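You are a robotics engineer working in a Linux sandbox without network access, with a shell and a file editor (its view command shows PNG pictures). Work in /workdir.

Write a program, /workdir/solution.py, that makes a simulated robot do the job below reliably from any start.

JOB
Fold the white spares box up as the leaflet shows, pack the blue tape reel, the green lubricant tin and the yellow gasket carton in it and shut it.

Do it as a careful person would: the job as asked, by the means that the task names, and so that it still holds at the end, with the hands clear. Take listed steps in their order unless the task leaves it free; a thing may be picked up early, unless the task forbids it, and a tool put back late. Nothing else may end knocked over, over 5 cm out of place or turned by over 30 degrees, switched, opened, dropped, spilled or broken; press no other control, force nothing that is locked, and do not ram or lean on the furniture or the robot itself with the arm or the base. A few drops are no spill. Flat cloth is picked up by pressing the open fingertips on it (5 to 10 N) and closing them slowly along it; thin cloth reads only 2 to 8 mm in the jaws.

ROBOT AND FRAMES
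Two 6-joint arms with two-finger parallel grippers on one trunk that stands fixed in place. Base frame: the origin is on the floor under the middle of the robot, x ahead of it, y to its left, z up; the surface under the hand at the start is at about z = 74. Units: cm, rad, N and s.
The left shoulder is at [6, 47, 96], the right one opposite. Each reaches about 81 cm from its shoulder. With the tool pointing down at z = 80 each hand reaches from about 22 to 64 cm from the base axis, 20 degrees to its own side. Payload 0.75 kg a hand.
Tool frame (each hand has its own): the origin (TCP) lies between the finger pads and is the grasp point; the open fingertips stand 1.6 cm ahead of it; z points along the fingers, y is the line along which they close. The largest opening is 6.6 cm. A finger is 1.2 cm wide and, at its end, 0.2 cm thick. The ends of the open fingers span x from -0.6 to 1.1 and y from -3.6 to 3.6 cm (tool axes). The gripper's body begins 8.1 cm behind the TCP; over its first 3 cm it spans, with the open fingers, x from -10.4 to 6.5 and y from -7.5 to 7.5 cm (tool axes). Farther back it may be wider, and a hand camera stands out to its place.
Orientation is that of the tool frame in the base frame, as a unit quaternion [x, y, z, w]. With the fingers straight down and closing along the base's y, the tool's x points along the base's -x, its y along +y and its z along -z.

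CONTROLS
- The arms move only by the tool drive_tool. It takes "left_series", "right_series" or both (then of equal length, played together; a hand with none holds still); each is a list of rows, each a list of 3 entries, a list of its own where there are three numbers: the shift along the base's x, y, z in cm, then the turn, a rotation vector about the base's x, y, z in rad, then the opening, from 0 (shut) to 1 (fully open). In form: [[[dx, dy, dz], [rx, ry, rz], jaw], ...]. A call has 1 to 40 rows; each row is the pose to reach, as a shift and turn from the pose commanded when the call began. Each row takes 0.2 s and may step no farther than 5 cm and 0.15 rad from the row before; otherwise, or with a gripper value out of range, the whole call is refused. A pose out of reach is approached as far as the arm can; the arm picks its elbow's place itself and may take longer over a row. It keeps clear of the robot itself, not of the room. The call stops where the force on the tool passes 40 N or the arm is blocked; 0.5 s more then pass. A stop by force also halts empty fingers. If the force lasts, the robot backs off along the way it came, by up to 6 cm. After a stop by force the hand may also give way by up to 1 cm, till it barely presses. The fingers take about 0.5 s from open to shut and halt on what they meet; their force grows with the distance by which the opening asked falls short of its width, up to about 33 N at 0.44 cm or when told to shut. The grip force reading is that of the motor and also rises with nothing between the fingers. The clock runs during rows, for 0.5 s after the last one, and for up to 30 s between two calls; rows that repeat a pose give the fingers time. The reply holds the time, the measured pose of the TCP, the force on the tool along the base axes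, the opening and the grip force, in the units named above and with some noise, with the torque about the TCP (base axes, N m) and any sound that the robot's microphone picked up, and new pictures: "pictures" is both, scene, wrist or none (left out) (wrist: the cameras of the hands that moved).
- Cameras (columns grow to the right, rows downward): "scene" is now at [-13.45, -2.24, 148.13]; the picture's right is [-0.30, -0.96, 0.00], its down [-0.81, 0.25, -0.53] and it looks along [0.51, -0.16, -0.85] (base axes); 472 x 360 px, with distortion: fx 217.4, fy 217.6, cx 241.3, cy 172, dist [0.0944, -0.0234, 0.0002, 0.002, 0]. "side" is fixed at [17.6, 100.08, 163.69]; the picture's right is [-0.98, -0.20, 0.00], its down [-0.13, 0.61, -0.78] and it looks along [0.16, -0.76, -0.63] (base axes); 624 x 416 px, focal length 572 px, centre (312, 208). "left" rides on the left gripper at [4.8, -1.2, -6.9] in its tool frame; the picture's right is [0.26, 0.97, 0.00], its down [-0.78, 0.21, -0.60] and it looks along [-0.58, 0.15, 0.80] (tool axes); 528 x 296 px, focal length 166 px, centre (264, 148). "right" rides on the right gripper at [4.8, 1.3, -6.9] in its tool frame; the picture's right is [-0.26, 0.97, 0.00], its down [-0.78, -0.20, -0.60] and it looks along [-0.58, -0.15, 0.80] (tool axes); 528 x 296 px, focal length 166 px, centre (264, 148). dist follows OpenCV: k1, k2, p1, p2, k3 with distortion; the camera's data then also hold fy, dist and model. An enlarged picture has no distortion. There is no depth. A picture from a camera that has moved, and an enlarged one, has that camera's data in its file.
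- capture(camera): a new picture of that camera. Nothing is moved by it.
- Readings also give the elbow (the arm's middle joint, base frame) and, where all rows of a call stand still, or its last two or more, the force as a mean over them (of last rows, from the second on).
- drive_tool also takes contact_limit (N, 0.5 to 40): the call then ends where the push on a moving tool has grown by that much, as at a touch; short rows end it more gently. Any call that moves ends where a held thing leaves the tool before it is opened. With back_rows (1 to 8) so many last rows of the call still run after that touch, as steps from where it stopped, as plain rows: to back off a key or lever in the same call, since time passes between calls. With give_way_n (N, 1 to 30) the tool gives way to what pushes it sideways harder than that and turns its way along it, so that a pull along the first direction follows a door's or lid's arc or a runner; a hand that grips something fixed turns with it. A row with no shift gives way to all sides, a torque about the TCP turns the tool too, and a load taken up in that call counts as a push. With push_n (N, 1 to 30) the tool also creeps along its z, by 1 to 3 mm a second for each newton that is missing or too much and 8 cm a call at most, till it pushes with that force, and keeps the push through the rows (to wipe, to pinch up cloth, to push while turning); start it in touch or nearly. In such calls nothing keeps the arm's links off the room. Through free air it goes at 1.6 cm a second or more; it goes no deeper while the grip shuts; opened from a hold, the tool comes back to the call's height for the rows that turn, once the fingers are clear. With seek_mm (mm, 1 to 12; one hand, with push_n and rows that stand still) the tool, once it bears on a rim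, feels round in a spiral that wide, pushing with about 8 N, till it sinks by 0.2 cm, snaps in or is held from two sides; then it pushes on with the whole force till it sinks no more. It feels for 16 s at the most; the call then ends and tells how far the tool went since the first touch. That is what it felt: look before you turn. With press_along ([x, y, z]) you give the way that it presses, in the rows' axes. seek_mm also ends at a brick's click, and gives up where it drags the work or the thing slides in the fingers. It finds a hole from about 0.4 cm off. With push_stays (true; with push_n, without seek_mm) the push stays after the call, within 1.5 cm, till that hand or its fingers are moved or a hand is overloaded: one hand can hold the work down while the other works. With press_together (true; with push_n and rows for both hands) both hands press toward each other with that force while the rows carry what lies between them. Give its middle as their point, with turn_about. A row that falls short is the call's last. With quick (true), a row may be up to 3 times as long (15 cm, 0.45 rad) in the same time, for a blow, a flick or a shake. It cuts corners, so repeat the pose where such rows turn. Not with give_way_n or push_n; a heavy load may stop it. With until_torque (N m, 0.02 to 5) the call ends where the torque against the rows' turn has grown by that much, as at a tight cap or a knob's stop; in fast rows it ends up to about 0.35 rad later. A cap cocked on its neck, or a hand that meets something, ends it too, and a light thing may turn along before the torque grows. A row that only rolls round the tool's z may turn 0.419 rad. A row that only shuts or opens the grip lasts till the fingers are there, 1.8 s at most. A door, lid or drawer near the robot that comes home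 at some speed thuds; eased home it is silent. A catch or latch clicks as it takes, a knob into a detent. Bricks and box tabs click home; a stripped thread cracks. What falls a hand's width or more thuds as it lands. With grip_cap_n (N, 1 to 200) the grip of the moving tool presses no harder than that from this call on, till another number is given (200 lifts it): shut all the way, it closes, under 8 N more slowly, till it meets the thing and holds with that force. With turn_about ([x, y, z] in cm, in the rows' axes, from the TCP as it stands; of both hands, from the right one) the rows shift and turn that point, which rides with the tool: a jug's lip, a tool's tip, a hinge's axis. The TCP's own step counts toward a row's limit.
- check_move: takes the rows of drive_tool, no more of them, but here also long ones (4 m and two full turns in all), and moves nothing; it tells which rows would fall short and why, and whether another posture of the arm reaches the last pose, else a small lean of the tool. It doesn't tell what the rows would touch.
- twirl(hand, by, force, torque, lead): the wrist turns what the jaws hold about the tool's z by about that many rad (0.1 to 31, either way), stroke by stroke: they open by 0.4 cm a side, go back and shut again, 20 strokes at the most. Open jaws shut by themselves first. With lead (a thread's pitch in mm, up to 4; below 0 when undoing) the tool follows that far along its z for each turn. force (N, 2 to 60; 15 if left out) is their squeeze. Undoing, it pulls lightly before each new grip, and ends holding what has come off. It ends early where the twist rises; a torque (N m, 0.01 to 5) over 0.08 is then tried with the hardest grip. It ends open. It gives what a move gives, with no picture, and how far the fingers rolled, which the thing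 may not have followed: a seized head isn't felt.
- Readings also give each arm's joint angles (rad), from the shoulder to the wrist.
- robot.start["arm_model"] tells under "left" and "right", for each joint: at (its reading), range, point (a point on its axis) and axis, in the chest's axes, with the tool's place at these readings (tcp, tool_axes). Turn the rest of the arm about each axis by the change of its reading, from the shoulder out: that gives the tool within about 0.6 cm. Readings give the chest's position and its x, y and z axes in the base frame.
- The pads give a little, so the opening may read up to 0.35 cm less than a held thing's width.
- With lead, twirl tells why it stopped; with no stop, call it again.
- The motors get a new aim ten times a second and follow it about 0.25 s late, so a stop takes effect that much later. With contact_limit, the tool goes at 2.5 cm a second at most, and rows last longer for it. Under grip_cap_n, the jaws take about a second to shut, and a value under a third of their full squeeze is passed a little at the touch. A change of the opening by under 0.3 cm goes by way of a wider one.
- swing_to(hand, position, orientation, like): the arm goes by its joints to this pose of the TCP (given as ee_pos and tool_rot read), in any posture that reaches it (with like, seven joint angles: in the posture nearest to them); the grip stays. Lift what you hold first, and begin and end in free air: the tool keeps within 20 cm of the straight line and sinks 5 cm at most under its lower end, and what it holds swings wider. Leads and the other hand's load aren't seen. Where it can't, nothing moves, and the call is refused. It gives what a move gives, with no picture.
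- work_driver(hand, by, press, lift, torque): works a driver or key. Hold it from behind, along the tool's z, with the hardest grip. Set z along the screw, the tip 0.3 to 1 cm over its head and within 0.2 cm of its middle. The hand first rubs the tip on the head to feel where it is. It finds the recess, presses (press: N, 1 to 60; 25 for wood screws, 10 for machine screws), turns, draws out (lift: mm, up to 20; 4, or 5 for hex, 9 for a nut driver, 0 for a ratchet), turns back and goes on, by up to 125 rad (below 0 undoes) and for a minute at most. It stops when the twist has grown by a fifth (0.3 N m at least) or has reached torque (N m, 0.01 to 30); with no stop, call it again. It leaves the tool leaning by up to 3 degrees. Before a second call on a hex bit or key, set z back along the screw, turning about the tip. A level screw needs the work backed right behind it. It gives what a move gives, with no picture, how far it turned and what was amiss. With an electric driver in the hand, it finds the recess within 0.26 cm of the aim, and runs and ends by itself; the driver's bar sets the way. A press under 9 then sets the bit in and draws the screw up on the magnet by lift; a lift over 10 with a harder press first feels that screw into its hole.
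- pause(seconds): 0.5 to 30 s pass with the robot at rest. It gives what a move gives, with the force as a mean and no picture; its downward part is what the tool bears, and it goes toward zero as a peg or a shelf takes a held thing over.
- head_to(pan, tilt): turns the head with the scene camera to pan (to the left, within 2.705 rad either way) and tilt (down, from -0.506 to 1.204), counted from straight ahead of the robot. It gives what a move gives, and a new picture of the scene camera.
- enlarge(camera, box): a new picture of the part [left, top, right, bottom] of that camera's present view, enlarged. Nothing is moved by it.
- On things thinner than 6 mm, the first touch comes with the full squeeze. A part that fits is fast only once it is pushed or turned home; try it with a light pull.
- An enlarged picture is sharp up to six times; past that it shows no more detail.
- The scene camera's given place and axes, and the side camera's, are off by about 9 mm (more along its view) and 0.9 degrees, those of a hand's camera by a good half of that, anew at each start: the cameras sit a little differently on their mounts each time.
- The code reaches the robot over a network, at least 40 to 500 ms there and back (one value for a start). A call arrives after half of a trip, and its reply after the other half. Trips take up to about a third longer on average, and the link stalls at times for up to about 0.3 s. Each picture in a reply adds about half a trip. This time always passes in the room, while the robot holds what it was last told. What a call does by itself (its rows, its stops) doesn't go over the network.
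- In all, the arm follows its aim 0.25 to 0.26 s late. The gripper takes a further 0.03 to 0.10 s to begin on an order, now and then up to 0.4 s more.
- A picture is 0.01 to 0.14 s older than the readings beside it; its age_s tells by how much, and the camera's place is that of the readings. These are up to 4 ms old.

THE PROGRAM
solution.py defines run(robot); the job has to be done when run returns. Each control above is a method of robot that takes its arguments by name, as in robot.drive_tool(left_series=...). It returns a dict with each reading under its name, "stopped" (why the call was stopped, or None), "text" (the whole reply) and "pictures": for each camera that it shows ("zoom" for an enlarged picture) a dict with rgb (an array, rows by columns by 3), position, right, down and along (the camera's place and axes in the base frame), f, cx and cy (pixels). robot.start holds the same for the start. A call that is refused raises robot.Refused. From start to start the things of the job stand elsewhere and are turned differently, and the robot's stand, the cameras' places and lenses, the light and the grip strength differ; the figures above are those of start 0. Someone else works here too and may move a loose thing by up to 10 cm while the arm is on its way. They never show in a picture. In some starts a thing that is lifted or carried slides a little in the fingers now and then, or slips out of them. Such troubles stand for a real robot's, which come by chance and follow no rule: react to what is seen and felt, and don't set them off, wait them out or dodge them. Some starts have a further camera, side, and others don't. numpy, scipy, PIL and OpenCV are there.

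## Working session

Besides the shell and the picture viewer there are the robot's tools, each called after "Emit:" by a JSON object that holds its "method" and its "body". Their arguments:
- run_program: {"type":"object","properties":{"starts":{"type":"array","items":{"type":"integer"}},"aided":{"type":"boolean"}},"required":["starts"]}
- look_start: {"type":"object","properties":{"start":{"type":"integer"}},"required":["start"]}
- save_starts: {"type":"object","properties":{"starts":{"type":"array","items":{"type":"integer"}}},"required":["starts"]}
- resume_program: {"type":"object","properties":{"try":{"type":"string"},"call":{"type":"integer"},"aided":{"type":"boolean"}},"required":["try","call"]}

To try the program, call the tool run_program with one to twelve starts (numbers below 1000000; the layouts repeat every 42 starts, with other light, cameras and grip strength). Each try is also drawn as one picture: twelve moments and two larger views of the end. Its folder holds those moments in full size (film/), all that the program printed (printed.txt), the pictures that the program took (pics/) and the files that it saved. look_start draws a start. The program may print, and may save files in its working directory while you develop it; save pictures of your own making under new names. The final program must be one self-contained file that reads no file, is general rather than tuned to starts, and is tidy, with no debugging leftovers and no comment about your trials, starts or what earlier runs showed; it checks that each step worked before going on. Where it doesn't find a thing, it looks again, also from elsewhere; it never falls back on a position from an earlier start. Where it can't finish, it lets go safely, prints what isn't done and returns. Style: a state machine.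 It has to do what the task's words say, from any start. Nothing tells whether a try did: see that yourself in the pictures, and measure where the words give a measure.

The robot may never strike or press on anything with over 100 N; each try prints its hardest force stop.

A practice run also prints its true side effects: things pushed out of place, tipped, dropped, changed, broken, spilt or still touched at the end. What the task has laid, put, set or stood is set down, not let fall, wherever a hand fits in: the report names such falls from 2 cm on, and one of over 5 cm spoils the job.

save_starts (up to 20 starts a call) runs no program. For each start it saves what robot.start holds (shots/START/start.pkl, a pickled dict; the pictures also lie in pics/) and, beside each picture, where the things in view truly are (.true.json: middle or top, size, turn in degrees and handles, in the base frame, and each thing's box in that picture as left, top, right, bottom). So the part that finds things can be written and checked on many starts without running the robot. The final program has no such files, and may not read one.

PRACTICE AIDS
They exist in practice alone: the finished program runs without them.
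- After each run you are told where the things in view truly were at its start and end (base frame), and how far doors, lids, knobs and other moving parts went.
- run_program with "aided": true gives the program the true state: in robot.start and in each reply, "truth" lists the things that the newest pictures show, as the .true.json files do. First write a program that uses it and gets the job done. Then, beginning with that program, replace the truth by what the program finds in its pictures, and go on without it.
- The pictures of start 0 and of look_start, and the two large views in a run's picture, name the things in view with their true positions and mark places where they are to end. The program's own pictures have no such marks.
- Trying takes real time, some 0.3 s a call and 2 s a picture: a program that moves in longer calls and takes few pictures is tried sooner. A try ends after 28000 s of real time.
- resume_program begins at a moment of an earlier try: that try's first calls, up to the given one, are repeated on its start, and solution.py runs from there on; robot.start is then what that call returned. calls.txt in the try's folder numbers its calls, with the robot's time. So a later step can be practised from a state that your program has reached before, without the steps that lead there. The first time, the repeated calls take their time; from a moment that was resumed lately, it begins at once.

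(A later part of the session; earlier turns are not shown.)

```bash
cd /workdir; cat src/job.py
```

```text
# ---------------------------------------------------------------- the things
CARRY_FORCE = 12.0
SLANTS = (0, 12, 24, 34, 44)


class Packer(Folder):
    def look_for(self, thing, near, within):
        """Looks for a thing with the head's camera, and failing that with the hands' from above the table."""
        around = near + within * np.array([U + V, U - V, V - U, -U - V])
        if thing.find(self.cal.scene_view(self.enlarge(around)), self.box, near, within):
            return True
        for arm, place in ((self.right, (32, -8)), (self.left, (32, 12)), (self.right, (44, -20)), (self.left, (48, 18))):
            self.park(self.other(arm))
            q = arm.posture(np.array([*place, TABLE + 22]), axes(lean(12, U), U))
            if q is not None:
                self.travel(arm, q, OPENING)
                if thing.find(arm.view(self.capture(arm)), self.box, near, 60):
                    return True
        return False

    def picks(self, thing, steepest):
        """The best ways to grip a thing: (cost, arm, poses, (heading, slant)); the fingers close across their heading."""
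        middle, card = self.box.local(thing.place) + thing.size[2] / 2 * UP, self.box.outline()
        points, blocks = hand_shape(min(OPENING, thing.size[1] + 2.0))
        headings = np.radians(np.arange(0, 360, 20)) if thing.round else thing.yaw - self.box.yaw + np.array([0, np.pi])
        options = []
        for slant, heading, side, cant in product(SLANTS, headings, (1, -1), (0,) if thing.round else (0, 9, -9)):
            toward = turn(UP * heading) @ U
            R = turn(toward * np.radians(cant)) @ axes(lean(slant, toward), side * toward)
            pose = (middle + R[:, 2] * (thing.size[2] / 2 - 0.3 - 0.55 * abs(R[2, 0]) - 1.5 * abs(R[2, 1])) / -R[2, 2], R)
            if slant <= steepest and (slant or side > 0):
                tip, R = self.pose(*pose)
                gap = min(self.gap(tip + points @ R.T, thing).min(), block_gap(card, (tip, R), blocks) + 0.4)
                cost = (slant / 20) ** 2 + abs(cant) / 3 + np.exp((0.8 - gap) / 0.35)
                options += [(cost, arm, [raised(pose, 7), pose], (heading, slant)) for arm in (self.left, self.right)]
        return [pick for arm, slant in product((self.left, self.right), SLANTS)
                for pick in self.rank([o for o in options if o[1] is arm and o[3][1] == slant], card, 3, BODY)]

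    def move(self, thing, targets, steepest=44):
        """Takes a thing to one of the targets: (cost, place in the base frame, the heading to set it down with or None)."""
        options, start = [], self.box.local(thing.place)
        for cost, arm, poses, (heading, slant), _ in self.picks(thing, steepest):
            shoulder = arm.points[0]
            near = [t for t in targets if np.linalg.norm((t[1] - shoulder)[:2]) < 58 + 0.4 * slant]
            for more, place, wanted in sorted(near, key=lambda t: t[0])[:8]:
                swing = np.arctan2(*(place - shoulder)[1::-1]) - np.arctan2(*(thing.place - shoulder)[1::-1])
                turns = swing + np.array([0, 0.7, -0.7]) if wanted is None else wanted - self.box.yaw - heading + np.array([0, np.pi])
                for spin in (turns + np.pi) % (2 * np.pi) - np.pi:
                    def carried(part):
                        R = turn(UP * spin * part)
                        return start + part * (self.box.local(place) - start) + R @ (poses[1][0] - start), R @ poses[1][1]

                    way = [raised(carried(0.5), 6), raised(carried(1), 7), carried(1)]
                    options.append((cost + more + 0.3 * abs(spin), arm, poses + way, (place, spin)))
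        cost, arm, poses, (place, spin), _ = self.only(self.rank(options, self.box.outline(), 1, BODY), 'move the ' + thing.name)
        yield cost
        print('   move', thing.name, arm.hand, round(cost, 1), thing.place, '->', place, 'spin', round(spin, 2), (self.box.R @ poses[1][1])[:, 2])  #dev
        self.park(self.other(arm))
        self.travel(arm, arm.posture(*self.pose(*poses[0])), min(OPENING, thing.size[1] + 2.0))
        was, yaw = thing.place, thing.yaw
        if not thing.find(arm.view(self.capture(arm)), self.box, was, 14):
            thing.place = None
            raise Failed(f'the {thing.name} is not where it was')
        self.check(thing)  #dev
        twist = 0.0 if thing.round else (thing.yaw - yaw + np.pi / 2) % np.pi - np.pi / 2
        if np.linalg.norm(thing.place - was) > 2.0 or abs(twist) > 0.25:
            raise Failed(f'the {thing.name} has moved')
        tip, R = self.pose(*poses[1])
        hold = turn(UP * twist) @ (tip - was), turn(UP * twist) @ R
        self.rig.move(arm, (thing.place + hold[0] + 2.4 * UP, hold[1]), step=2)
        self.rig.settle(arm)
        self.rig.move(arm, (thing.place + hold[0], None))
        self.rig.settle(arm, 0.2, 1)
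        self.rig.grip(arm, 0, hold=3, grip_cap_n=CARRY_FORCE)
        self.log(arm)  #dev
        if abs(arm.width - thing.size[1] + 0.1) > 0.45:
            raise Failed(f'the {thing.name} was not gripped')
        self.rig.anchor(arm)
        self.bring(arm, thing, hold, place, spin - twist)

    def bring(self, arm, thing, hold, place, spin):
        """Carries a gripped thing no higher than it must go, sets it down and looks where it lies."""
        def pose(part, height):
            R = turn(UP * spin * part)
            return start + part * (place - start) + R @ hold[0] + height * UP, R @ hold[1]

        start, card = thing.place, self.box.outline()
        parts = np.linspace(0, 1, int(np.linalg.norm(place - start) / 1.5) + 3)
        heights = []
        for at in start + parts[:, None] * (place - start):
            under = card[np.linalg.norm((card - at)[:, :2], axis=1) < thing.radius + 3.5, 2]
            crowded = self.gap(at[None], thing)[0] < thing.radius + 3.5 or self.box.holds(at)
            heights.append(max(under.max(initial=0) - at[2] + 1.2, Clutter.LOW + 0.4 if crowded else 2.0))
        end = 2.3 if self.box.holds(place) else 1.2
        for poses, step in (([pose(0, heights[0])], 1.0), ([pose(*ph) for ph in zip(parts, heights)], 1.6), ([pose(1, end)], 1.0), ([pose(1, 0)], 0.6)):
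            self.rig.move(arm, *poses, step=step)
            if arm.width < thing.size[1] - 0.7:
                thing.place = None
                raise Failed(f'the {thing.name} slipped out of the fingers')
            if poses[-1][0][2] > place[2] + hold[0][2] + 0.1:
                self.rig.settle(arm, 0.15, 2)
            self.log(arm)  #dev
        self.rig.bear(arm, -3 * UP)
        self.rig.grip(arm, min(OPENING, arm.width + 0.9), hold=2)
        self.rig.anchor(arm)
        self.rig.move(arm, (arm.tip - 2.5 * arm.R[:, 2], None), pose(1, 7), step=1.5, push=np.zeros(3))
        thing.place, thing.yaw = place, thing.yaw + spin
        if not thing.find(arm.view(self.capture(arm)), self.box, place, 14):
            thing.place = None
        self.check(thing)  #dev

    def free_places(self, thing):
        """Places on the table with room for a thing and the fingers, and how much room each has to spare."""
        places = map_points(self.box.origin[2])[::6, 20:-20:6][self.clutter.seen[::6, 20:-20:6]]
        hull = cv2.convexHull(self.box.outline()[:, :2].astype(np.float32))
        card = [-cv2.pointPolygonTest(hull, (x, y), True) for x, y, _ in places]
        spare = np.minimum(self.gap(places, thing), card) - thing.radius - 1.8
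        return places[spare > 0], spare[spare > 0]

    def slot(self, thing):
        """The place in the box near a thing's own at which it has most room."""
        best = (-np.inf,)
        for shift in product(np.arange(-1.5, 1.6, 0.25), repeat=2):
            place = np.r_[thing.slot + shift, CARD]
            rim = thing.solid(place, 0)
            gaps = [other.gap(self.box.world(rim)).min() for other in self.things
                    if other.inside and other.place is not None and other is not thing]
            best = max(best, (min(0.6, room_in_box(rim), *gaps) - 0.2 * np.linalg.norm(shift), *place))
        return self.box.world(best[1:])

    def packed(self, thing):
        """Whether it lies in the box, clear of the other things and of the ways of the wings and the tuck flap."""
        if not thing.inside:
            return False
        rim = thing.solid(thing.place, thing.yaw)
        earlier = [other.gap(rim).min() for other in self.things[:self.things.index(thing)]]
        return room_in_box(self.box.local(rim)) > -0.2 and min(earlier, default=0) > -0.35


def room_in_box(points):
    return min(8.1 - np.abs(points[:, 0]).max(), points[:, 1].min() + 4.1, 5.6 - points[:, 1].max())


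# ---------------------------------------------------------------- the job
# Spots (x, y, turn, tilt) at which both arms reach well for each stage, the better ones first.
def spots(xs, ys, turns):
    return [np.array([x, y, yaw, 0.0]) for yaw, y, x in product(turns, ys, xs)]


LENGTHWAYS = spots((35, 33, 31), (5, 8, 2), (-90, -75, -105))
CROSSWAYS = spots((47, 44, 50, 31), (7, 4), (0,))
FRONTWAYS = spots((34, 32), (5, 2, 9), (0, -10))
ROLLING = spots((35, 33), (2, 4, 0), (3, 12))
TIPPING = spots((33, 31), (3, 0, 6), (-30, -42))
TIPPED = spots((24,), (7.5,), (-69, -63, -75)) + spots((27,), (1, 4), (-50,)) + spots((25.5, 22.5), (7.5, 10, 4), (-69, -60))
SHUTTING = spots((35, 37, 33), (2, 4, 0), (-5,))
EARS = ('earFL', 'earFR', 'earBR', 'earBL')
LIFTED = 8


class Job(Packer):
    """The states. Each one judges the box as it was last seen, does one thing and names the state that follows."""
    seatings = 0

    def price(self, steps, spot=None):
        """What the dearest of the steps would cost with the box at this spot."""
        was, worst = self.box, 0.0
        self.box = was if spot is None else was.at(*spot)
        try:
            base = self.card_cost(self.box)
            for step in steps:
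                worst = max(worst, next(step())) if base + worst < TOO_DEAR else worst
            return base + worst
        except Failed:
            return np.inf
        finally:
            self.box = was

    def work(self, choices, spots, fair=5.0):
        """Does the first step of one of the choices if that can be done well here; else takes the box to a better spot."""
        astray = min(np.sum(((spot - self.box.spot) / [3, 3, 9, 10]) ** 2) for spot in spots)
        best = (TOO_DEAR, None, None)
        for spot, steps in product([None] * int(astray < fair) + spots, choices):
            cost = self.price(steps, spot) + (astray if spot is None else 0.0)
            print('      price', spot, round(cost, 1))  #dev
            if cost < best[0] - 1.0 and (spot is None or np.abs((spot - self.box.spot) / [1, 1, 3, 10]).max() > 1):
                best = (cost, spot, steps)
            if best[0] < fair:
                break
        _, spot, steps = best
        if steps is None:
            raise Failed('there is no spot at which the hands reach')
        self.do(steps[0]() if spot is None else self.carry(spot) if any(self.wall_grasps()) else self.drag(spot))

    def do(self, step):
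        self.stale = True
        for _ in step:
            pass

    def flat_spots(self):
        yaw = self.box.spot[2]
        return [np.r_[spot[:2], yaw, 0] for spot in (LENGTHWAYS[:9] if abs(yaw + 90) < 45 else CROSSWAYS)]

    def route(self):
        """Points of the table that the card will sweep over."""
        def first_clear(spots, angles):
            box = Box(self.box.origin, 0, angles)
            return max(spots, key=lambda spot: min(2.5, self.clutter.gap(box.at(*spot).outline()).min()))

        sides = dict.fromkeys(('sideL', 'sideR') + EARS, 90)
        tray = dict(sides, front=90, top=90, inner=90)
        stages = [(self.flat_spots(), {}), (LENGTHWAYS, {}), (FRONTWAYS, sides), (ROLLING, dict(sides, front=20, top=40)), (TIPPING, tray),
                  (TIPPED, dict(tray, back=45)), (SHUTTING, dict(tray, back=45))]
        points, was = [], self.box.spot
        for spots, angles in stages:
            spot = first_clear(spots, angles)
            points += [Box(self.box.origin, 0, angles).at(*at).outline() for at in np.linspace(was, spot, 9)[2 * (not points):]]
            was = spot
        return cKDTree(np.vstack(points)[:, :2])

    def survey(self):
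        self.calibrate()
        middle = np.array([44, 0, TABLE])
        view = self.cal.scene_view(self.enlarge(middle + np.array(list(product((-22, 30), (-44, 52), (0,)))), 0))
        for thing in self.things:
            if not thing.find(view, self.box, middle, 42) and not self.look_for(thing, middle, 32):
                raise Failed(f'the {thing.name} is not to be seen')
            self.check(thing)  #dev
        self.clutter = Clutter(view, self.box, self.things)
        self.zone = self.route()
        return 'clear'

    def in_the_way(self, thing):
        return self.zone.query(thing.solid(thing.place, thing.yaw)[:, :2])[0].min() < 2.8

    def found(self, thing):
        if thing.place is None and not self.look_for(thing, np.array([42, -8, TABLE]), 36):
            raise Failed(f'the {thing.name} is not to be seen')
        return thing

    def clear(self):
        todo = [thing for thing in self.things if self.in_the_way(self.found(thing))]
        if not todo:
            return 'sides'
        thing = min(todo, key=lambda thing: np.linalg.norm(thing.place - self.right.points[0]))
        places, spare = self.free_places(thing)
        reach = np.linalg.norm((places - self.right.points[0])[:, :2], axis=1)
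        costs = (0.05 * np.linalg.norm(places - thing.place, axis=1) + np.maximum(reach - 54, 0) ** 2 / 25 + 2 * np.exp(-spare / 0.7)
                 + np.maximum(28 - reach, 0) / 2)
        aside = self.zone.query(places[:, :2])[0] - thing.radius - 3.6
        best = places[np.argmin(costs + 100 * (aside < 0))]
        costs = np.where(aside < 0, 9 + 0.15 * np.linalg.norm(places - best, axis=1) + np.exp(-spare), costs)
        self.do(self.move(thing, [(cost, place, None) for cost, place in zip(costs, places) if cost < TOO_DEAR]))
        return 'clear'

    def flap_steps(self, flap, fold, offsets=(0, 2, -2)):
        return [partial(self.lift, flap, offsets)] * int(self.box.angles[flap.name] < LIFTED) + [partial(fold, flap)]

    def sides(self):
        todo = [flap for flap in SIDES if self.box.angles[flap.name] < 84]
        if not todo:
            return 'ears'
        todo.sort(key=lambda flap: (self.box.angles[flap.name] < LIFTED, -(self.box.R @ flap.out)[0]))
        self.work([self.flap_steps(flap, self.fold_side) for flap in todo], LENGTHWAYS if any(self.wall_grasps()) else self.flat_spots())
        return 'sides'

    def ears(self):
        todo = [name for name in EARS if self.box.angles[name] < 68]
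        if not todo:
            return 'crease'
        self.work([[partial(self.fold_ear, todo[0])]], spots((37,), (5, 2, 8), (-90,)) + LENGTHWAYS)
        return 'ears'

    def crease(self):
        angles = self.box.angles
        if angles['top'] + angles['inner'] > 23 and angles['front'] > 8:
            return 'front'
        started = angles['front'] + angles['top'] + angles['inner'] >= LIFTED
        self.work([[partial(self.lift, FRONT)] * (not started) + [self.crease_front]], FRONTWAYS)
        return 'crease'

    def rolled(self):
        """Whether the front wall stands, as it does only with its inner panel down; once its tabs have clicked the tray is fast."""
        if self.box.angles['front'] < 75 and not self.fixed:
            self.rig.clicks = 0
            return False
        tray = {**dict.fromkeys(('sideL', 'sideR', 'earFL', 'earFR'), 90), **ROLLED}
        self.box.bend(tray)
        self.fixed = tray if self.rig.clicks else {}
        return True

    def front(self):
        if not self.rolled():
            self.seatings = 0
            self.work([[self.roll]], ROLLING, 13)
        elif not self.fixed and self.seatings < 2:
            self.seatings += 1
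            self.do(self.seat())
        else:
            return 'back'
        return 'front'

    def back(self):
        if not self.rolled():
            return 'front'
        if self.box.angles['back'] > 33:
            self.box.bend({'earBL': 89, 'earBR': 89})
            return 'wings'
        self.work([[self.raise_back]], TIPPING)
        return 'back'

    def wings(self):
        todo = [flap for flap in WINGS if self.box.angles[flap.name] < 86]
        if not todo:
            return 'tuck'
        self.work([self.flap_steps(todo[0], self.fold_wing, (0,))], [spot + [0, 0, 0, self.box.angles['back']] for spot in TIPPED], 9)
        return 'wings'

    def tuck(self):
        if self.box.angles['tilt'] > 5:
            self.do(self.carry(SHUTTING[0]))
        elif self.box.angles['flap'] < 42:
            self.work([[self.fold_tuck]], SHUTTING)
        else:
            return 'pack'
        return 'tuck'

    def pack(self):
        if np.abs((SHUTTING[0] - self.box.spot) / [3, 3, 10, 5]).max() > 1:
            self.do(self.carry(SHUTTING[0]))
            return 'pack'
        for thing in self.things:
            seen = copy(thing)
            if thing.inside and not seen.find(self.scene, self.box, self.box.origin, 10):
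                thing.place = None
            elif thing.inside and (thing.place is None or np.linalg.norm(seen.place - thing.place) > 0.8):
                thing.place, thing.yaw, thing.inside = seen.place, seen.yaw, seen.inside
        thing = next((thing for thing in self.things if not self.packed(self.found(thing))), None)
        if thing is None:
            return 'close'
        step = self.move(thing, [(0.0, self.slot(thing), self.box.yaw)], 24)
        try:
            next(step)
        except Failed:
            places, spare = self.free_places(thing)
            costs = (0.3 * np.linalg.norm(places[:, :2] - [36, -16], axis=1) + 2 * np.exp(-spare / 0.7)
                     + 9 * (np.linalg.norm(places - thing.place, axis=1) < 4))
            step = self.move(thing, [(cost, place, None) for cost, place in zip(costs, places)])
        self.do(step)
        return 'pack'

    def close(self):
        over = self.box.angles['back'] + self.box.angles['lid']
        if self.box.angles['back'] > 82 and over > 175:
            return 'done'
        if over > 150:
            self.do(self.press(folded(self.box.angles, 'lid', 0, 19, -0.1), 14, 'press the lid down', [SHUT]))
        else:
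            self.work([[self.shut]], SHUTTING)
        return 'close'

    def withdraw(self):
        """Lets go of whatever the hands hold or press on and draws them back."""
        for arm in (self.left, self.right):
            self.rig.anchor(arm)
            if arm.tip[2] < TABLE + 16:
                self.rig.follow(arm, [arm.goal], width=min(OPENING, arm.width + 1.5), push=np.zeros(3), hold=2)
                self.leave(arm)


# state: (what it stands for, how many turns it may take)
STATES = {'survey': ('find the blank and the things', 3), 'clear': ('clear the work place', 14), 'sides': ('fold the sides up', 28),
          'ears': ('fold the ears in', 18), 'crease': ('crease the front wall', 18), 'front': ('roll the front wall home', 18),
          'back': ('fold the back wall up', 9), 'wings': ('fold the wings in', 32),
          'tuck': ('fold the tuck flap in', 8), 'pack': ('pack the things', 20),
          'close': ('shut the lid', 9)}


def run(robot):
    job, state = begin(robot)  #dev
    job, state = Job(robot), 'survey'  #final
    turns = Counter()
    while state != 'done' and turns[state] < STATES[state][1]:
        turns[state] += 1
        try:
            if job.stale:
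                job.look()
            job.turn(state)  #dev
            state = getattr(job, state)()
        except (Failed, robot.Refused) as trouble:
            print(f'Could not {STATES[state][0]}: {trouble}')
            with suppress(Failed, robot.Refused):
                job.withdraw()
    with suppress(Failed, robot.Refused):
        job.park()
    left = [] if state == 'done' else [what for what, _ in list(STATES.values())[list(STATES).index(state):]]
    job.finish(state, turns)  #dev
    print('Not done: ' + '; '.join(left) if left else 'The box is folded, packed and shut.')
```

```bash
cd /workdir; cat src/work.py; cat src/dbg.py
```

```text
# ---------------------------------------------------------------- working at the box
TOO_DEAR = 25.0


def straddle(out, tilt, side, sway=0, swing=0):
    """Tool axes with the finger on this side of the tool toward `out`, and higher than the other by the tilt.

    The hand sways about the line of the tips and swings about the upright (degrees)."""
    t, s, w = np.radians([tilt, sway, swing])
    y = out * np.cos(t) + UP * np.sin(t)
    z = turn(y * s) @ (out * np.sin(t) - UP * np.cos(t))
    return turn(UP * w) @ np.c_[np.cross(side * y, z), side * y, z]


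def finger_at(point, R, finger, width=OPENING):
    """The pose in which the fingertip on this side is at the point."""
    return point - finger * width / 2 * R[:, 1], R


def back_off(pose, by):
    return pose[0] - by * pose[1][:, 2], pose[1]


def raised(pose, by):
    return pose[0] + by * UP, pose[1]


def lifted(posture, by):
    """The posture with the hand about so many cm higher, by the shoulder alone."""
    return posture - by * np.array([0, 0.02, 0, 0, 0, 0])


class Bench:
    """The robot together with what it knows of the box. Places are in the box frame unless named otherwise."""

    def __init__(self, robot):
        self.robot = robot
        self.rig = Rig(robot)
        self.left, self.right = (self.rig.arms[h] for h in HANDS)
        self.box = self.cal = self.clutter = self.scene = None
        self.things, self.views = things(), {}
        self.outcomes, self.fixed, self.stale = [], {}, False      # what the last step may have done to the creases; those that are fast

    def rest(self, arm):
        """The posture in which an arm is out of the way and its camera looks at the work place from the side."""
        side = 1 if arm is self.left else -1
        return arm.posture(np.array([32, 2 + 36 * side, 105.0]), axes(lean(39, [0.1, -side]), [-0.1, side, 0]))

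    def park(self, *arms):
        for arm in arms or (self.left, self.right):
            if np.abs(arm.goal - self.rest(arm)).max() > 0.15:
                self.travel(arm, self.rest(arm), OPENING)

    def capture(self, arm):
        return self.robot.capture(camera=arm.hand)['pictures'][arm.hand]

    def enlarge(self, points, margin=10, camera='scene'):
        px, size = self.views[camera].project(points), np.array(self.views[camera].rgb.shape[1::-1])
        low = np.clip(px.min(0) - margin, 0, size - 30)
        high = np.clip(px.max(0) + margin, low + 30, size)
        return self.robot.enlarge(camera=camera, box=[int(v) for v in (*low, *high)])['pictures']['zoom']

    def sights(self, points, margin, arms):
        """Close views of these points from the head and from the hands at rest."""
        views = [self.cal.scene_view(self.enlarge(points, margin))]
        for arm in arms:
            if arm.hand not in self.views:
                self.views[arm.hand] = arm.view(self.capture(arm))
            views.append(arm.view(self.enlarge(points, margin, arm.hand), slack=(1.0, 0.03)))
        return [Sight(view, self.clutter) for view in views]

    def look(self):
        """Finds the box's place and creases anew; where it is not as expected, it looks again, more widely."""
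        self.park()
        for wide in (False, False, True):
            points = np.vstack([self.box.copy().bend(outcome).outline() for outcome in [{}] + self.outcomes])
            loose = [h for h in HINGES if abs(self.box.angles[h]) > 5 and h not in self.fixed]
            outcomes = self.outcomes + [{h: self.box.angles[h] for h in loose}] * wide
            sights = self.sights(points, 70 if wide else 8, (self.left, self.right) if outcomes else ())
            box, share = track(self.box, sights, outcomes, loose, wide)
            print('   track', wide, round(share, 2))  #dev
            moved = np.linalg.norm(box.origin - self.box.origin) > 5
            if share > (0.45 if wide else 0.55) and (wide or not moved):
                self.box, self.scene, self.outcomes, self.stale = box, sights[0].view, [], False
                return
            if moved and share > 0.4:
                self.box = box
        raise Failed('the box is not to be made out')

    def calibrate(self):
        rig = self.rig
        self.park()
        self.views = {'scene': View(rig.take(self.robot.head_to(pan=0.25, tilt=0.95))['pictures']['scene'])}
        self.box, score = find_blank(self.views['scene'])
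        outline = np.c_[SAMPLES[:, 1:3], np.zeros(len(SAMPLES))]
        self.cal = cal = Calibration(rig, self.box, self.enlarge(self.box.world(outline)))
        cal.refine([0])
        for arm in rig.arms.values():
            mounts = []
            for q in cal.postures(arm, 5):
                rig.follow(arm, [q], step=3.5, hold=1, pictures='wrist')
                cal.add(arm, rig.reply['pictures'][arm.hand])
                if len(mounts) < 2:
                    pic = self.robot.enlarge(camera=arm.hand, box=[164, 60, 364, 172])['pictures']['zoom']
                    mount, share = camera_on_fingers(arm, pic)
                    if share > 0.85:
                        mounts.append(mount)
                        cal.fingers[arm.hand] = np.mean(mounts, 0)
                cal.refine([len(cal.shots) - 1])
            self.park(arm)
        report = cal.refine()
        print(report)  #dev

    # -- poses in the box frame
    def pose(self, tip, R=None):
        return self.box.world(tip), None if R is None else self.box.R @ R

    def tip(self, arm, finger=0):
        return self.box.local(arm.finger(finger))

    def other(self, arm):
        return self.right if arm is self.left else self.left

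    def gap(self, points, but=None):
        """How far points of the base frame are from the clutter and from the things that lie outside the box."""
        if self.clutter is None:
            return np.full(len(points), np.inf)
        others = [thing for thing in self.things if thing is not but and thing.place is not None and not thing.inside]
        return np.min([thing.gap(points) for thing in others + [self.clutter]], 0)

    def card_cost(self, *boxes):
        """What it costs to have the box lie like this, near the clutter or the robot's stand."""
        points = np.vstack([box.outline() for box in boxes])
        stand = np.maximum(points[:, 0] - STAND_EDGE + 2.0, TABLE + 3.0 - points[:, 2])
        return np.exp((1.2 - min(self.gap(points).min(), stand.min())) / 0.6)

    def hand_cost(self, poses, card, shape=HAND):
        """What it costs to have the hand in these poses, near the table, the stand, the clutter or the card's points."""
        poses = [self.pose(*pose) for pose in poses]
        around = self.gap(np.vstack([tip + shape @ R.T for tip, R in poses])).min()
        return np.exp((1.0 - min(around + 0.3, *(min(clearance(*pose), block_gap(card, pose)) for pose in poses))) / 0.35)

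    def arm_cost(self, arm, poses):
        """How badly the arm would do with these poses, and its postures in them."""
        path = [arm.posture(*self.pose(*poses[0]))]
        for pose in poses[1:]:
            path.append(None if path[-1] is None else arm.solve(*self.pose(*pose), path[-1]))
        if path[-1] is None:
            return np.inf, None
        q = np.array(path)
        margins = np.abs(arm.limits - q[..., None]).min(2) / [0.05, 0.06, 0.1, 0.2, 0.1, 0.3]
        costs = (3 * np.exp(-margins).sum(1) + np.exp((0.65 - q[:, 2]) / 0.15) + np.exp((0.3 - np.abs(q[:, 4])) / 0.1)
                 + (q[:, 3] / 2) ** 2)
        return costs.max() + 0.5 * np.abs(np.diff(q[:, 3])).sum(), q

    def rank(self, options, card, count=1, shape=HAND):
        """The cheapest of the options (cost, arm, poses, choice), each as (cost, arm, poses, choice, postures)."""
        options = sorted(((cost + self.hand_cost(poses, card, shape), *rest, poses, choice) for cost, *rest, poses, choice in options),
                         key=lambda o: o[0])
        best = []
        for cost, arm, poses, choice in options:
            if cost > (best[-1][0] if len(best) == count else TOO_DEAR):
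                break
            more, path = self.arm_cost(arm, poses)
            if cost + more < TOO_DEAR:
                best = sorted(best + [(cost + more, arm, poses, choice, path)], key=lambda o: o[0])[:count]
        return best

    def arm_gap(self, arm, q, width, other_q, other_width):
        """How far two arms in these postures stay apart."""
        a, b = arm.forward(q), self.other(arm).forward(other_q)
        forearms = [np.linspace(m[2][2], m[2][4], 9) for m in (a, b)]
        return min(hand_gap(a[:2], width, b[:2], other_width), block_gap(forearms[0], b[:2]) - 4, block_gap(forearms[1], a[:2]) - 4,
                   np.linalg.norm(forearms[0][:, None] - forearms[1], axis=2).min() - 8)

    def room(self, arm, q, width, card):
        """How far the arm in this posture stays from everything."""
        other, pose = self.other(arm), arm.forward(q)[:2]
        return min(clearance(*pose), block_gap(card, pose, np.vstack([BLOCKS, finger_blocks(width)])), pose[0][2] - TABLE - 2.5,
                   self.gap(pose[0] + HAND @ pose[1].T).min(), self.arm_gap(arm, q, width, other.q, other.width))

    def travel(self, arm, q, width=None):
        """Goes by the joints to a posture in free air, by way of higher ones if need be."""
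        width = arm.jaw * OPENING if width is None else width
        card = self.box.outline() if self.box else np.zeros((1, 3))
        wide = max(width, arm.width)

        ways = [[q]] + [[lifted(arm.goal, by), lifted(q, by), q] for by in (5, 10, 18)]
        ways += [[lifted(arm.goal, by), self.rest(arm), lifted(q, by), q] for by in (0, 10)]
        needed = min(1.5, self.room(arm, q, wide, card) - 0.3, self.room(arm, arm.goal, wide, card) - 0.3)
        best = (-np.inf, None)
        for way in ways:
            stops = [arm.goal] + way
            room = min(self.room(arm, p, wide, card) for a, b in zip(stops, stops[1:])
                       for p in np.linspace(a, b, int(np.abs(b - a).max() / 0.1) + 2))
            best = max(best, (room, way), key=lambda b: b[0])
            if room >= needed:
                break
        if best[0] < 0.8: print('   travel via', len(best[1]), round(best[0], 1), round(needed, 1))  #dev
        stopped = self.rig.follow(arm, best[1], step=3.5, width=width, push=np.zeros(3), hold=1)
        self.rig.anchor(arm)
        if stopped:
            raise Failed(f'the {arm.hand} hand met something on its way')

    def go(self, arm, *poses, **options):
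        return self.rig.move(arm, *[self.pose(*pose) for pose in poses], **options)

    def trace(self, arm, poses, widths=None, pushes=None, **options):
        """Goes through poses that lie close together, each with its opening and push."""
        path = [arm.goal]
        for pose in poses:
            path.append(self.rig.line(arm, [self.pose(*pose)], path[-1])[-1])
        return self.rig.follow(arm, path[1:], width=widths, push=None if pushes is None else pushes @ self.box.R.T, **options)

    def together(self, *moves):
        """Takes each (arm, pose, push) a short way at the same time."""
        return self.rig.play({arm: self.rig.rows(arm, self.rig.line(arm, [self.pose(*pose)]), arm.jaw * OPENING, self.box.R @ push, 0.5)
                              for arm, pose, push in moves})

    def bear(self, arm, force, finger=0, **options):
        return self.rig.bear(arm, self.box.R @ np.array(force, float), finger, **options)

    def leave(self, arm, by=6.0):
        """Draws the hand back along its fingers and up; where the wrist allows no more, the shoulder lifts it."""
        self.rig.anchor(arm)
        path, back = [arm.goal], -arm.R[:, 2]
        with suppress(Failed):
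            for place in np.linspace(0.5 * (UP + back), by * (0.6 * UP + 0.7 * back), 5):
                path += self.rig.line(arm, [(arm.tip + place, None)], path[-1])
        short = (arm.tip + by * (0.6 * UP + 0.7 * back) - arm.forward(path[-1])[0])[2]
        self.rig.follow(arm, path[1:] + [lifted(path[-1], short)], step=2, push=np.zeros(3))


import pickle, os, sys, time, builtins, traceback
np.set_printoptions(precision=2,suppress=True,linewidth=200)
RESUME=None; QUIET=True; STOP=None; VISION=False; WRIST=True; SHOW=False
_log=[]
def print(*a,**k):
    if not _log: _log.append(open('log.txt','w'))
    builtins.print(*a,**k,file=_log[0],flush=True)
def save(o,n): pickle.dump(o,open(n+'.pkl','wb'))
def truth(r):
    t=r.get('truth') or []
    return {x['name']:x for x in (t['things'] if isinstance(t,dict) else t)}
SHORT={'back wall':'back','left back ear':'earBL','right back ear':'earBR','left front ear':'earFL','right front ear':'earFR','left side':'sideL','right side':'sideR','lid':'lid','left lid wing':'wingL','right lid wing':'wingR','front wall':'front','wall top':'top','inner wall':'inner','lid flap':'flap'}
def hinges(T): return {SHORT[n[17:]]:t for n,t in T.items() if 'now' in t and 'spares' in n}
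def true_box(T,angles,z):
    t=T['white spares box']; A=dict(angles); H=hinges(T); A.update({k:h['now'] for k,h in H.items()})
    ax=[np.arctan2(x['axis'][1],x['axis'][0])-np.arctan2(*PANELS[k][2][::-1]) for k,x in H.items() if k in('back','front','lid','flap')+(('sideL','sideR') if t['tilt']<10 else ())]
    yaw=np.angle(np.mean(np.exp(1j*np.array(ax)))) if ax else np.radians(t['yaw'])
    A['tilt']=A['back'] if t['tilt']>12 else 0
    b=Box([0,0,z],yaw,A); b.origin[:2]=(t['centre']-b.R@folded(A,'base',0,0))[:2]
    return b
class Dev(Job):
    watch=(); off=None
    def calibrate(s):
        s.cams={k:{a:(b if a!='rgb' else b[...,:0]) for a,b in v.items()} for k,v in s.robot.start['pictures'].items()}; s.shown={}; s.now={}
        Job.calibrate(s)
        T=s.robot.T
        if T: s.off=(s.box.origin-true_box(T,{},0).origin)*[1,1,0]
        print('box',s.off,s.box.origin,np.degrees(s.box.yaw).round(1),'side' in s.cams)
    def log(s,a,m=''):
        print(m,a.hand[0],*([s.tip(a,-1),s.tip(a,1)] if a.width>0.7 else [s.tip(a)]),'goal',s.box.local(a.forward(a.goal)[0]),'F',(s.box.R.T@a.force).round(0),'w',a.width,'ff',s.rig.reply[a.hand+'_finger_force'])
    def check(s,t):
        x=s.robot.T.get(t.name)
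        print('   thing',t.name,t.place,t.misfits,*([] if x is None or t.place is None else ['err',(t.place-x['centre']-s.off)[:2],0 if t.round else round((np.degrees(t.yaw)-x['yaw']+90)%180-90),'local',s.box.local(t.place)]))
    def see(s,at=(0,0,2),rad=16,cam='side'):
        v=View({**s.cams[cam],'rgb':np.zeros(s.cams[cam]['rgb'].shape[:2]+(3,),np.uint8)}) if cam=='side' else s.views['scene']
        P=s.box.world(at); q=v.project(P); w=v.f[0]*rad/((P-v.eye)@v.R[:,2]); H,W=v.rgb.shape[:2]; h=w*H/W
        x=np.clip(q[0],w,W-w); y=np.clip(q[1],h,H-h)
        r=s.robot.enlarge(camera=cam,box=[int(x-w),int(y-h),int(x+w),int(y+h)]); s.tell(truth(r)); return r
    def tell(s,T):
        b=T.get('white spares box'); now={k:h['now'] for k,h in hinges(T).items()}; s.now.update(now)
        if T: print('   see',s.robot.n,b and (b['centre'],b['yaw'],b['tilt']),' '.join(f'{k} {now[k]:.0f}' for k in HINGES if k in now and (k in s.unsure or abs(now[k]-s.shown.get(k,0))>2.5)))
        s.shown.update({k:v for k,v in now.items() if abs(v-s.shown.get(k,0))>2.5})
    def peek(s,at=(0,0,2),rad=17):
        if not QUIET: s.see(at,rad,'side' if 'side' in s.cams else 'scene')
    @property
    def unsure(s): return [h for h in HINGES if any(h in o for o in s.outcomes)]
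    def sights(s,points,margin,arms):
        out=Job.sights(s,points,margin,arms); s.shots.append([{**{k:v for k,v in vars(x.view).items() if k in('R','eye','f','c','slack','pivot')},'png':cv2.imencode('.png',x.view.rgb)[1]} for x in out]); return out
    def look(s):
        before=(s.box.copy(),list(s.outcomes)); s.robot.T={}; s.shots=[]; unsure=s.unsure
        if unsure and s.off is not None:
            for k in unsure:
                if k not in hinges(s.robot.T):
                    P=s.box.world(folded(s.box.angles,k,*np.mean(PANELS[k][3],0))); s.enlarge(P+[[3,3,3],[-3,-3,-3],[3,-3,3],[-3,3,3]],4)
        s.park(); n=s.robot.n; t0=time.process_time(); lost=False
        try: Job.look(s)
        except Failed:
            if VISION is True: raise
            lost=True
        T=s.robot.T; s.outcomes=before[1]; s.tell(T); s.outcomes=[]; s.stale=False
        tb=true_box(T,{**s.box.angles,**{k:h['now'] for k,h in hinges(T).items()}},s.box.origin[2]) if 'white spares box' in T else None
        if tb: tb.origin+=s.off
        pack=lambda b:b and (b.origin,b.yaw,b.angles)
        save(dict(n=n,before=pack(before[0]),outcomes=before[1],fixed=s.fixed,true=pack(tb),got=pack(s.box),listed=list(hinges(T)),shots=s.shots,T=T),f'look{n:04d}')
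        if tb:
            e=s.box.spot-tb.spot; e[2]=(e[2]+180)%360-180; bad={k:round(s.box.angles[k]-tb.angles[k]) for k in hinges(T) if abs(s.box.angles[k]-tb.angles[k])>3}
            gross=lost or np.abs(e/[1.0,1.0,12,12]).max()>1 or max([abs(v) for k,v in bad.items() if k not in('top','inner','flap')],default=0)>16
            print('   VISION','GROSS' if gross else 'err',e.round(1),bad,f'{time.process_time()-t0:.0f}s')
            if (gross and VISION=='rescue') or not VISION: s.box=tb
        else: print('   got',s.box.spot.round(1),{k:round(s.box.angles[k]) for k in unsure})
    def turn(s,state):
        print(f'== {state} call {s.robot.n} t {s.rig.reply["time"]:.0f} real {time.time()-s.robot.t0:.0f} spot',s.box and s.box.spot.round(1))
        if s.clutter is not None and not os.path.exists('base.pkl'): save((s.clutter,s.zone,s.views['scene']),'base')
        if s.cal: s.cal.shots=[]
        keep=s.robot,s.clutter,getattr(s,'zone',None),s.views,s.rig.reply,s.scene; s.shots=[]
        s.robot=s.rig.robot=s.clutter=s.zone=s.views=s.scene=None; s.rig.reply={k:v for k,v in keep[4].items() if k!='pictures'}
        col=[t.colour for t in s.things]
        for t in s.things: t.colour=None
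        save((s,state),f'ck{keep[0].n:04d}')
        for t,c in zip(s.things,col): t.colour=c
        s.robot,s.clutter,s.zone,s.views,s.rig.reply,s.scene=keep; s.rig.robot=s.robot
        if STOP and STOP(s,state): s.finish(state,{}); raise Halt()
    def finish(s,state,turns):
        builtins.print(state,'real',round(time.time()-s.robot.t0),' '.join(f'{k}{v}' for k,v in turns.items()))
class Halt(Exception): pass
class Tap:
    def __init__(s,robot,n=0): s.r=robot; s.n=n; s.start=robot.start; s.Refused=robot.Refused; s.T=truth(robot.start); s.t0=time.time()
    def __getattr__(s,k):
        f=getattr(s.r,k)
        def g(**a):
            s.n+=1; r=f(**a); s.T.update(truth(r))
            for l in r.get('text','').split('\n'):
                if k!='check_move' and any(w in l for w in ('sound','hear','click','thud','short','reach','meet')): print('   SOUND',s.n,l[:200])
            if r.get('stopped'): print('   STOP',s.n,r['stopped'][:110])
            return r
        return g
def register():
    import types
    m=sys.modules['sol']=types.ModuleType('sol')
    for k,v in list(globals().items()):
        if isinstance(v,type) and v.__module__ in (__name__,'sol'): v.__module__='sol'; setattr(m,k,v)
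def begin(robot):
    register()
    if RESUME is None: return Dev(Tap(robot)),'survey'
    def ck(r): return pickle.load(open(f'/workdir/runs/{r[0]}/ck{r[1]:04d}.pkl','rb'))
    R=min(RESUME,key=lambda r:abs(ck(r)[0].rig.reply['time']-robot.start['time'])); n=R[1]; print('resume',R)
    b,state=ck(R); b.clutter,b.zone,scene=pickle.load(open(f'/workdir/runs/{R[0]}/base.pkl','rb')); b.views={'scene':scene}
    for t,f in zip(b.things,things()): t.colour=f.colour
    b.robot=b.rig.robot=Tap(robot,n); b.rig.take(robot.start); b.stale=True
    for a in (b.left,b.right): b.rig.anchor(a)
    for t,f in zip(b.things,things()): t.slot=f.slot
    return b,state if len(R)==2 else R[2]
_run=run
def run(robot):
    try: _run(robot)
    except Halt: pass
    except Exception:
        print(traceback.format_exc()); builtins.print('CRASH',traceback.format_exc()[-300:])
```

```bash
cd /workdir; cat tools/ms.sh; for s in 1 9 16 20 12 5 27; do echo "#### $s"; awk '/^== front/{c++} c==1' runs/083_start$s/log.txt | grep -v price | head -60 | cut -c1-170 | tail -n +2 | head -36; done 2>&1 | head -150
```

```text
#!/bin/bash
# one line per turn
python3 - "$@" <<'P'
import sys,re,glob
d=sys.argv[1]; pat=sys.argv[2] if len(sys.argv)>2 else '.'; lim=int(sys.argv[3]) if len(sys.argv)>3 else 99
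txt=open(f'/workdir/runs/{d}/log.txt').read(); k=0
for blk in txt.split('== ')[1:]:
    L=blk.split('\n'); h=L[0].split()
    if not re.match(pat,h[0]) or len(L)<3: continue
    k+=1
    if k>lim: break
    o=f'{h[0][:5]} c{h[2]} '
    for l in L[1:]:
        l=re.sub(r'\[-?\d+ r[\d.]+ [\d.]+\]','',l).strip()
        if l.startswith(('lift','pair','move','carry','tip')): o+=' '.join(re.split(r'[\[(]',l)[0].replace('the ','').replace('pair ','').split())+(' '+re.findall(r'\[ ?([\d.]+)',l)[0] if l.startswith('pair') else '')+' '
        elif l.startswith('see'):
            m=re.match(r'see \d+ \(\[(.*?), (.*?), .*?\], (.*?), (.*?)\)(.*)',l); last=f'-> {m[1]},{m[2]},{float(m[3]):.0f}{m[5]} ' if m else '-> ? '
            if l==[x.strip() for x in L if x.strip().startswith('see')][-1]: o+=last
        elif l.startswith(('Could','STOP','SOUND','VISION','travel')): o+='|'+l[:(40 if l.startswith('STOP') else 90)]+'| '
    print(o)
P
#### 1
   pair roll the front wall right [10.   5.3  3.7  2. ] [-3 -1  6] hold [0.   3.4  0.43] [-0.32 -0.42 -0.85] 5.0
[-9.  1.] [-4.4  5.5] [-9.1  0.8] [-2. -3.  4.][-8.7  1.9] [-4.   6.5] [-8.6  1.8] [-0. -1. -6.][-7.7  2.9] [-3.3  7.1] [-8.   2.5] [-0. -6. -5.][-6.4  3.4] [-1.8  8.1] [
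   STOP 579 stopped in row 2 (right hand): the held thing left the tool; the commanded pose is now the measured one
   STOP 581 stopped in row 6 (right hand): the held thing left the tool; the commanded pose is now the measured one
 r [-2.86 -6.51  1.52] [-2.84 -3.85  1.52] goal [-3.   -4.73  1.45] F [-3. -6.  2.] w 2.66 ff 2.4
 r [-3.15 -6.63  2.34] [-3.16 -3.27  1.28] goal [-3.   -5.17  1.74] F [-2. -4.  3.] w 3.52 ff 0.8
 r [-3.25 -5.28  1.93] [-3.25 -4.    1.55] goal [-3.   -5.17  1.74] F [-0. -3.  6.] w 1.34 ff 29.3
 r [-3.31 -5.26  1.84] [-3.29 -3.98  1.48] goal [-3.25 -4.64  1.74] F [ 0. -5. 17.] w 1.33 ff 16.1
   SOUND 588 heard: click, click
 r [-3.44 -5.36  1.3 ] [-3.43 -3.93  0.89] goal [-3.25 -4.64  1.74] F [ 2. -1. 13.] w 1.48 ff 8.6
   track False 0.78
   see 595 ([32.0, 8.2, 74.1], 3.0, 0) sideR 90 sideL 90 earFL 90 front 89 top 79 inner 100
   VISION err [0.1 0.1 0.1 0. ] {'top': -14, 'inner': -28, 'earFL': -7} 5s
#### 9
    carry the box left 0.4 [9.55 2.5  2.15] [-0.19 -0.3  -0.94] (array([35.,  2.,  3.,  0.]), 0, 0.5)
 l [9.48 2.42 2.06] goal [9.55 2.5  2.15] F [-1.  1.  3.] w 0.16 ff 33.0
 l [10.93 -5.7   2.03] goal [10.94 -5.64  2.15] F [ 6. -5. -2.] w 0.16 ff 33.4
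   track False 0.9
   see 534 ([34.5, 2.9, 74.2], 4.0, 0) 
   VISION err [-0.4 -0.1 -0.5  0. ] {} 0s
#### 16
    carry the box left 0.4 [9.61 2.5  2.14] [-0.21 -0.3  -0.93] (array([35.,  4.,  3.,  0.]), 0, 0.5)
 l [9.66 2.49 2.16] goal [9.61 2.5  2.14] F [-1.  1.  3.] w 0.21 ff 30.8
 l [10.51 -2.52  2.29] goal [10.4  -2.54  2.14] F [-6.  3.  2.] w 0.21 ff 30.7
   track False 0.91
   see 629 ([35.4, 3.8, 74.2], 3.0, 0) 
   VISION err [ 0.1 -0.   0.4  0. ] {} 0s
#### 20
   pair roll the front wall right [11.5  3.6  7.7  2.7] [-3 -1  0] hold [-1.5   3.4   0.43] [-0.13 -0.66 -0.74] 1.0
[-9.1  0.9] [-4.6  5.4] [-9.3  0.8] [-2. -5.  3.][-8.7  1.9] [-3.9  6.3] [-8.6  1.7] [ 1. -1. -8.][-7.7  2.9] [-3.4  7.1] [-8.1  2.5] [ 1. -5. -9.][-6.4  3.4] [-1.6  8.2]
[-3.3  2.1] [-3.4  2.8] [-6.3  2.2] [-2. -6.  6.] r [-2.87 -6.37  1.44] [-2.85 -3.74  1.43] goal [-3.   -4.73  1.45] F [-3. -7.  4.] w 2.63 ff 1.5
 r [-3.15 -6.72  1.92] [-3.15 -3.35  0.86] goal [-3.   -5.17  1.74] F [ -3. -11.   2.] w 3.53 ff 2.3
 r [-3.31 -5.26  1.6 ] [-3.31 -4.06  1.23] goal [-3.   -5.17  1.74] F [-2. -7.  7.] w 1.26 ff 31.0
 r [-3.44 -5.26  0.9 ] [-3.43 -3.82  0.48] goal [-3.31 -4.66  1.42] F [ 1. -1.  9.] w 1.5 ff 15.0
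 r [-3.45 -5.3   0.79] [-3.44 -3.84  0.36] goal [-3.31 -4.66  1.42] F [ 4.  7. 10.] w 1.52 ff 11.2
 r [-3.45 -5.31  0.79] [-3.44 -3.84  0.36] goal [-3.31 -4.66  1.42] F [ 1. -1.  9.] w 1.53 ff 7.2
   track False 0.79
   see 450 ([34.4, 4.9, 74.1], 0.0, 0) sideR 88 sideL 88 earFR 89 earFL 89 front 52 top 33 inner 70
   VISION err [-0.1  0.1  0.3  0. ] {'inner': 11, 'top': -10, 'earFL': -6, 'earFR': -3} 4s
#### 12
    carry the box left 0.3 [9.28 2.5  2.19] [-0.06 -0.3  -0.95] (array([35.,  2.,  3.,  0.]), 0, 0.5)
 l [9.37 2.68 2.14] goal [9.28 2.5  2.19] F [-3.  3.  1.] w 0.18 ff 32.8
 l [10.4  -1.72  2.32] goal [10.5  -1.82  2.19] F [-5.  4.  2.] w 0.18 ff 33.4
   track False 0.94
   see 450 ([34.9, 1.7, 74.2], 4.0, 0) 
   VISION err [-0.1  0.  -0.5  0. ] {} 0s
#### 5
    carry the box left 0.4 [9.61 2.5  2.14] [-0.21 -0.3  -0.93] (array([35.,  4., 12.,  0.]), 0, 0.5)
 l [9.5  2.56 1.91] goal [9.61 2.5  2.14] F [-1.  1.  3.] w 0.24 ff 21.6
 l [10.37 -3.91  2.12] goal [10.25 -3.91  2.14] F [ 4. -2. -3.] w 0.24 ff 22.3
   track False 0.93
   see 554 ([34.9, 4.1, 74.2], 13.0, 0) 
   VISION err [-0.  -0.  -0.1  0. ] {} 0s
#### 27
    carry the box left 0.3 [9.23 2.5  2.19] [-0.04 -0.3  -0.95] (array([35.,  2.,  3.,  0.]), 0, 0.5)
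 l [9.28 2.53 2.09] goal [9.23 2.5  2.19] F [-6.  5.  2.] w 0.2 ff 21.5
 l [9.64 0.24 2.19] goal [9.57 0.16 2.19] F [-7.  6.  3.] w 0.2 ff 21.5
   track False 0.96
   see 442 ([35.2, 2.7, 74.2], 3.0, 0) 
   VISION err [-0.1  0.2 -0.2  0. ] {} 0s
```

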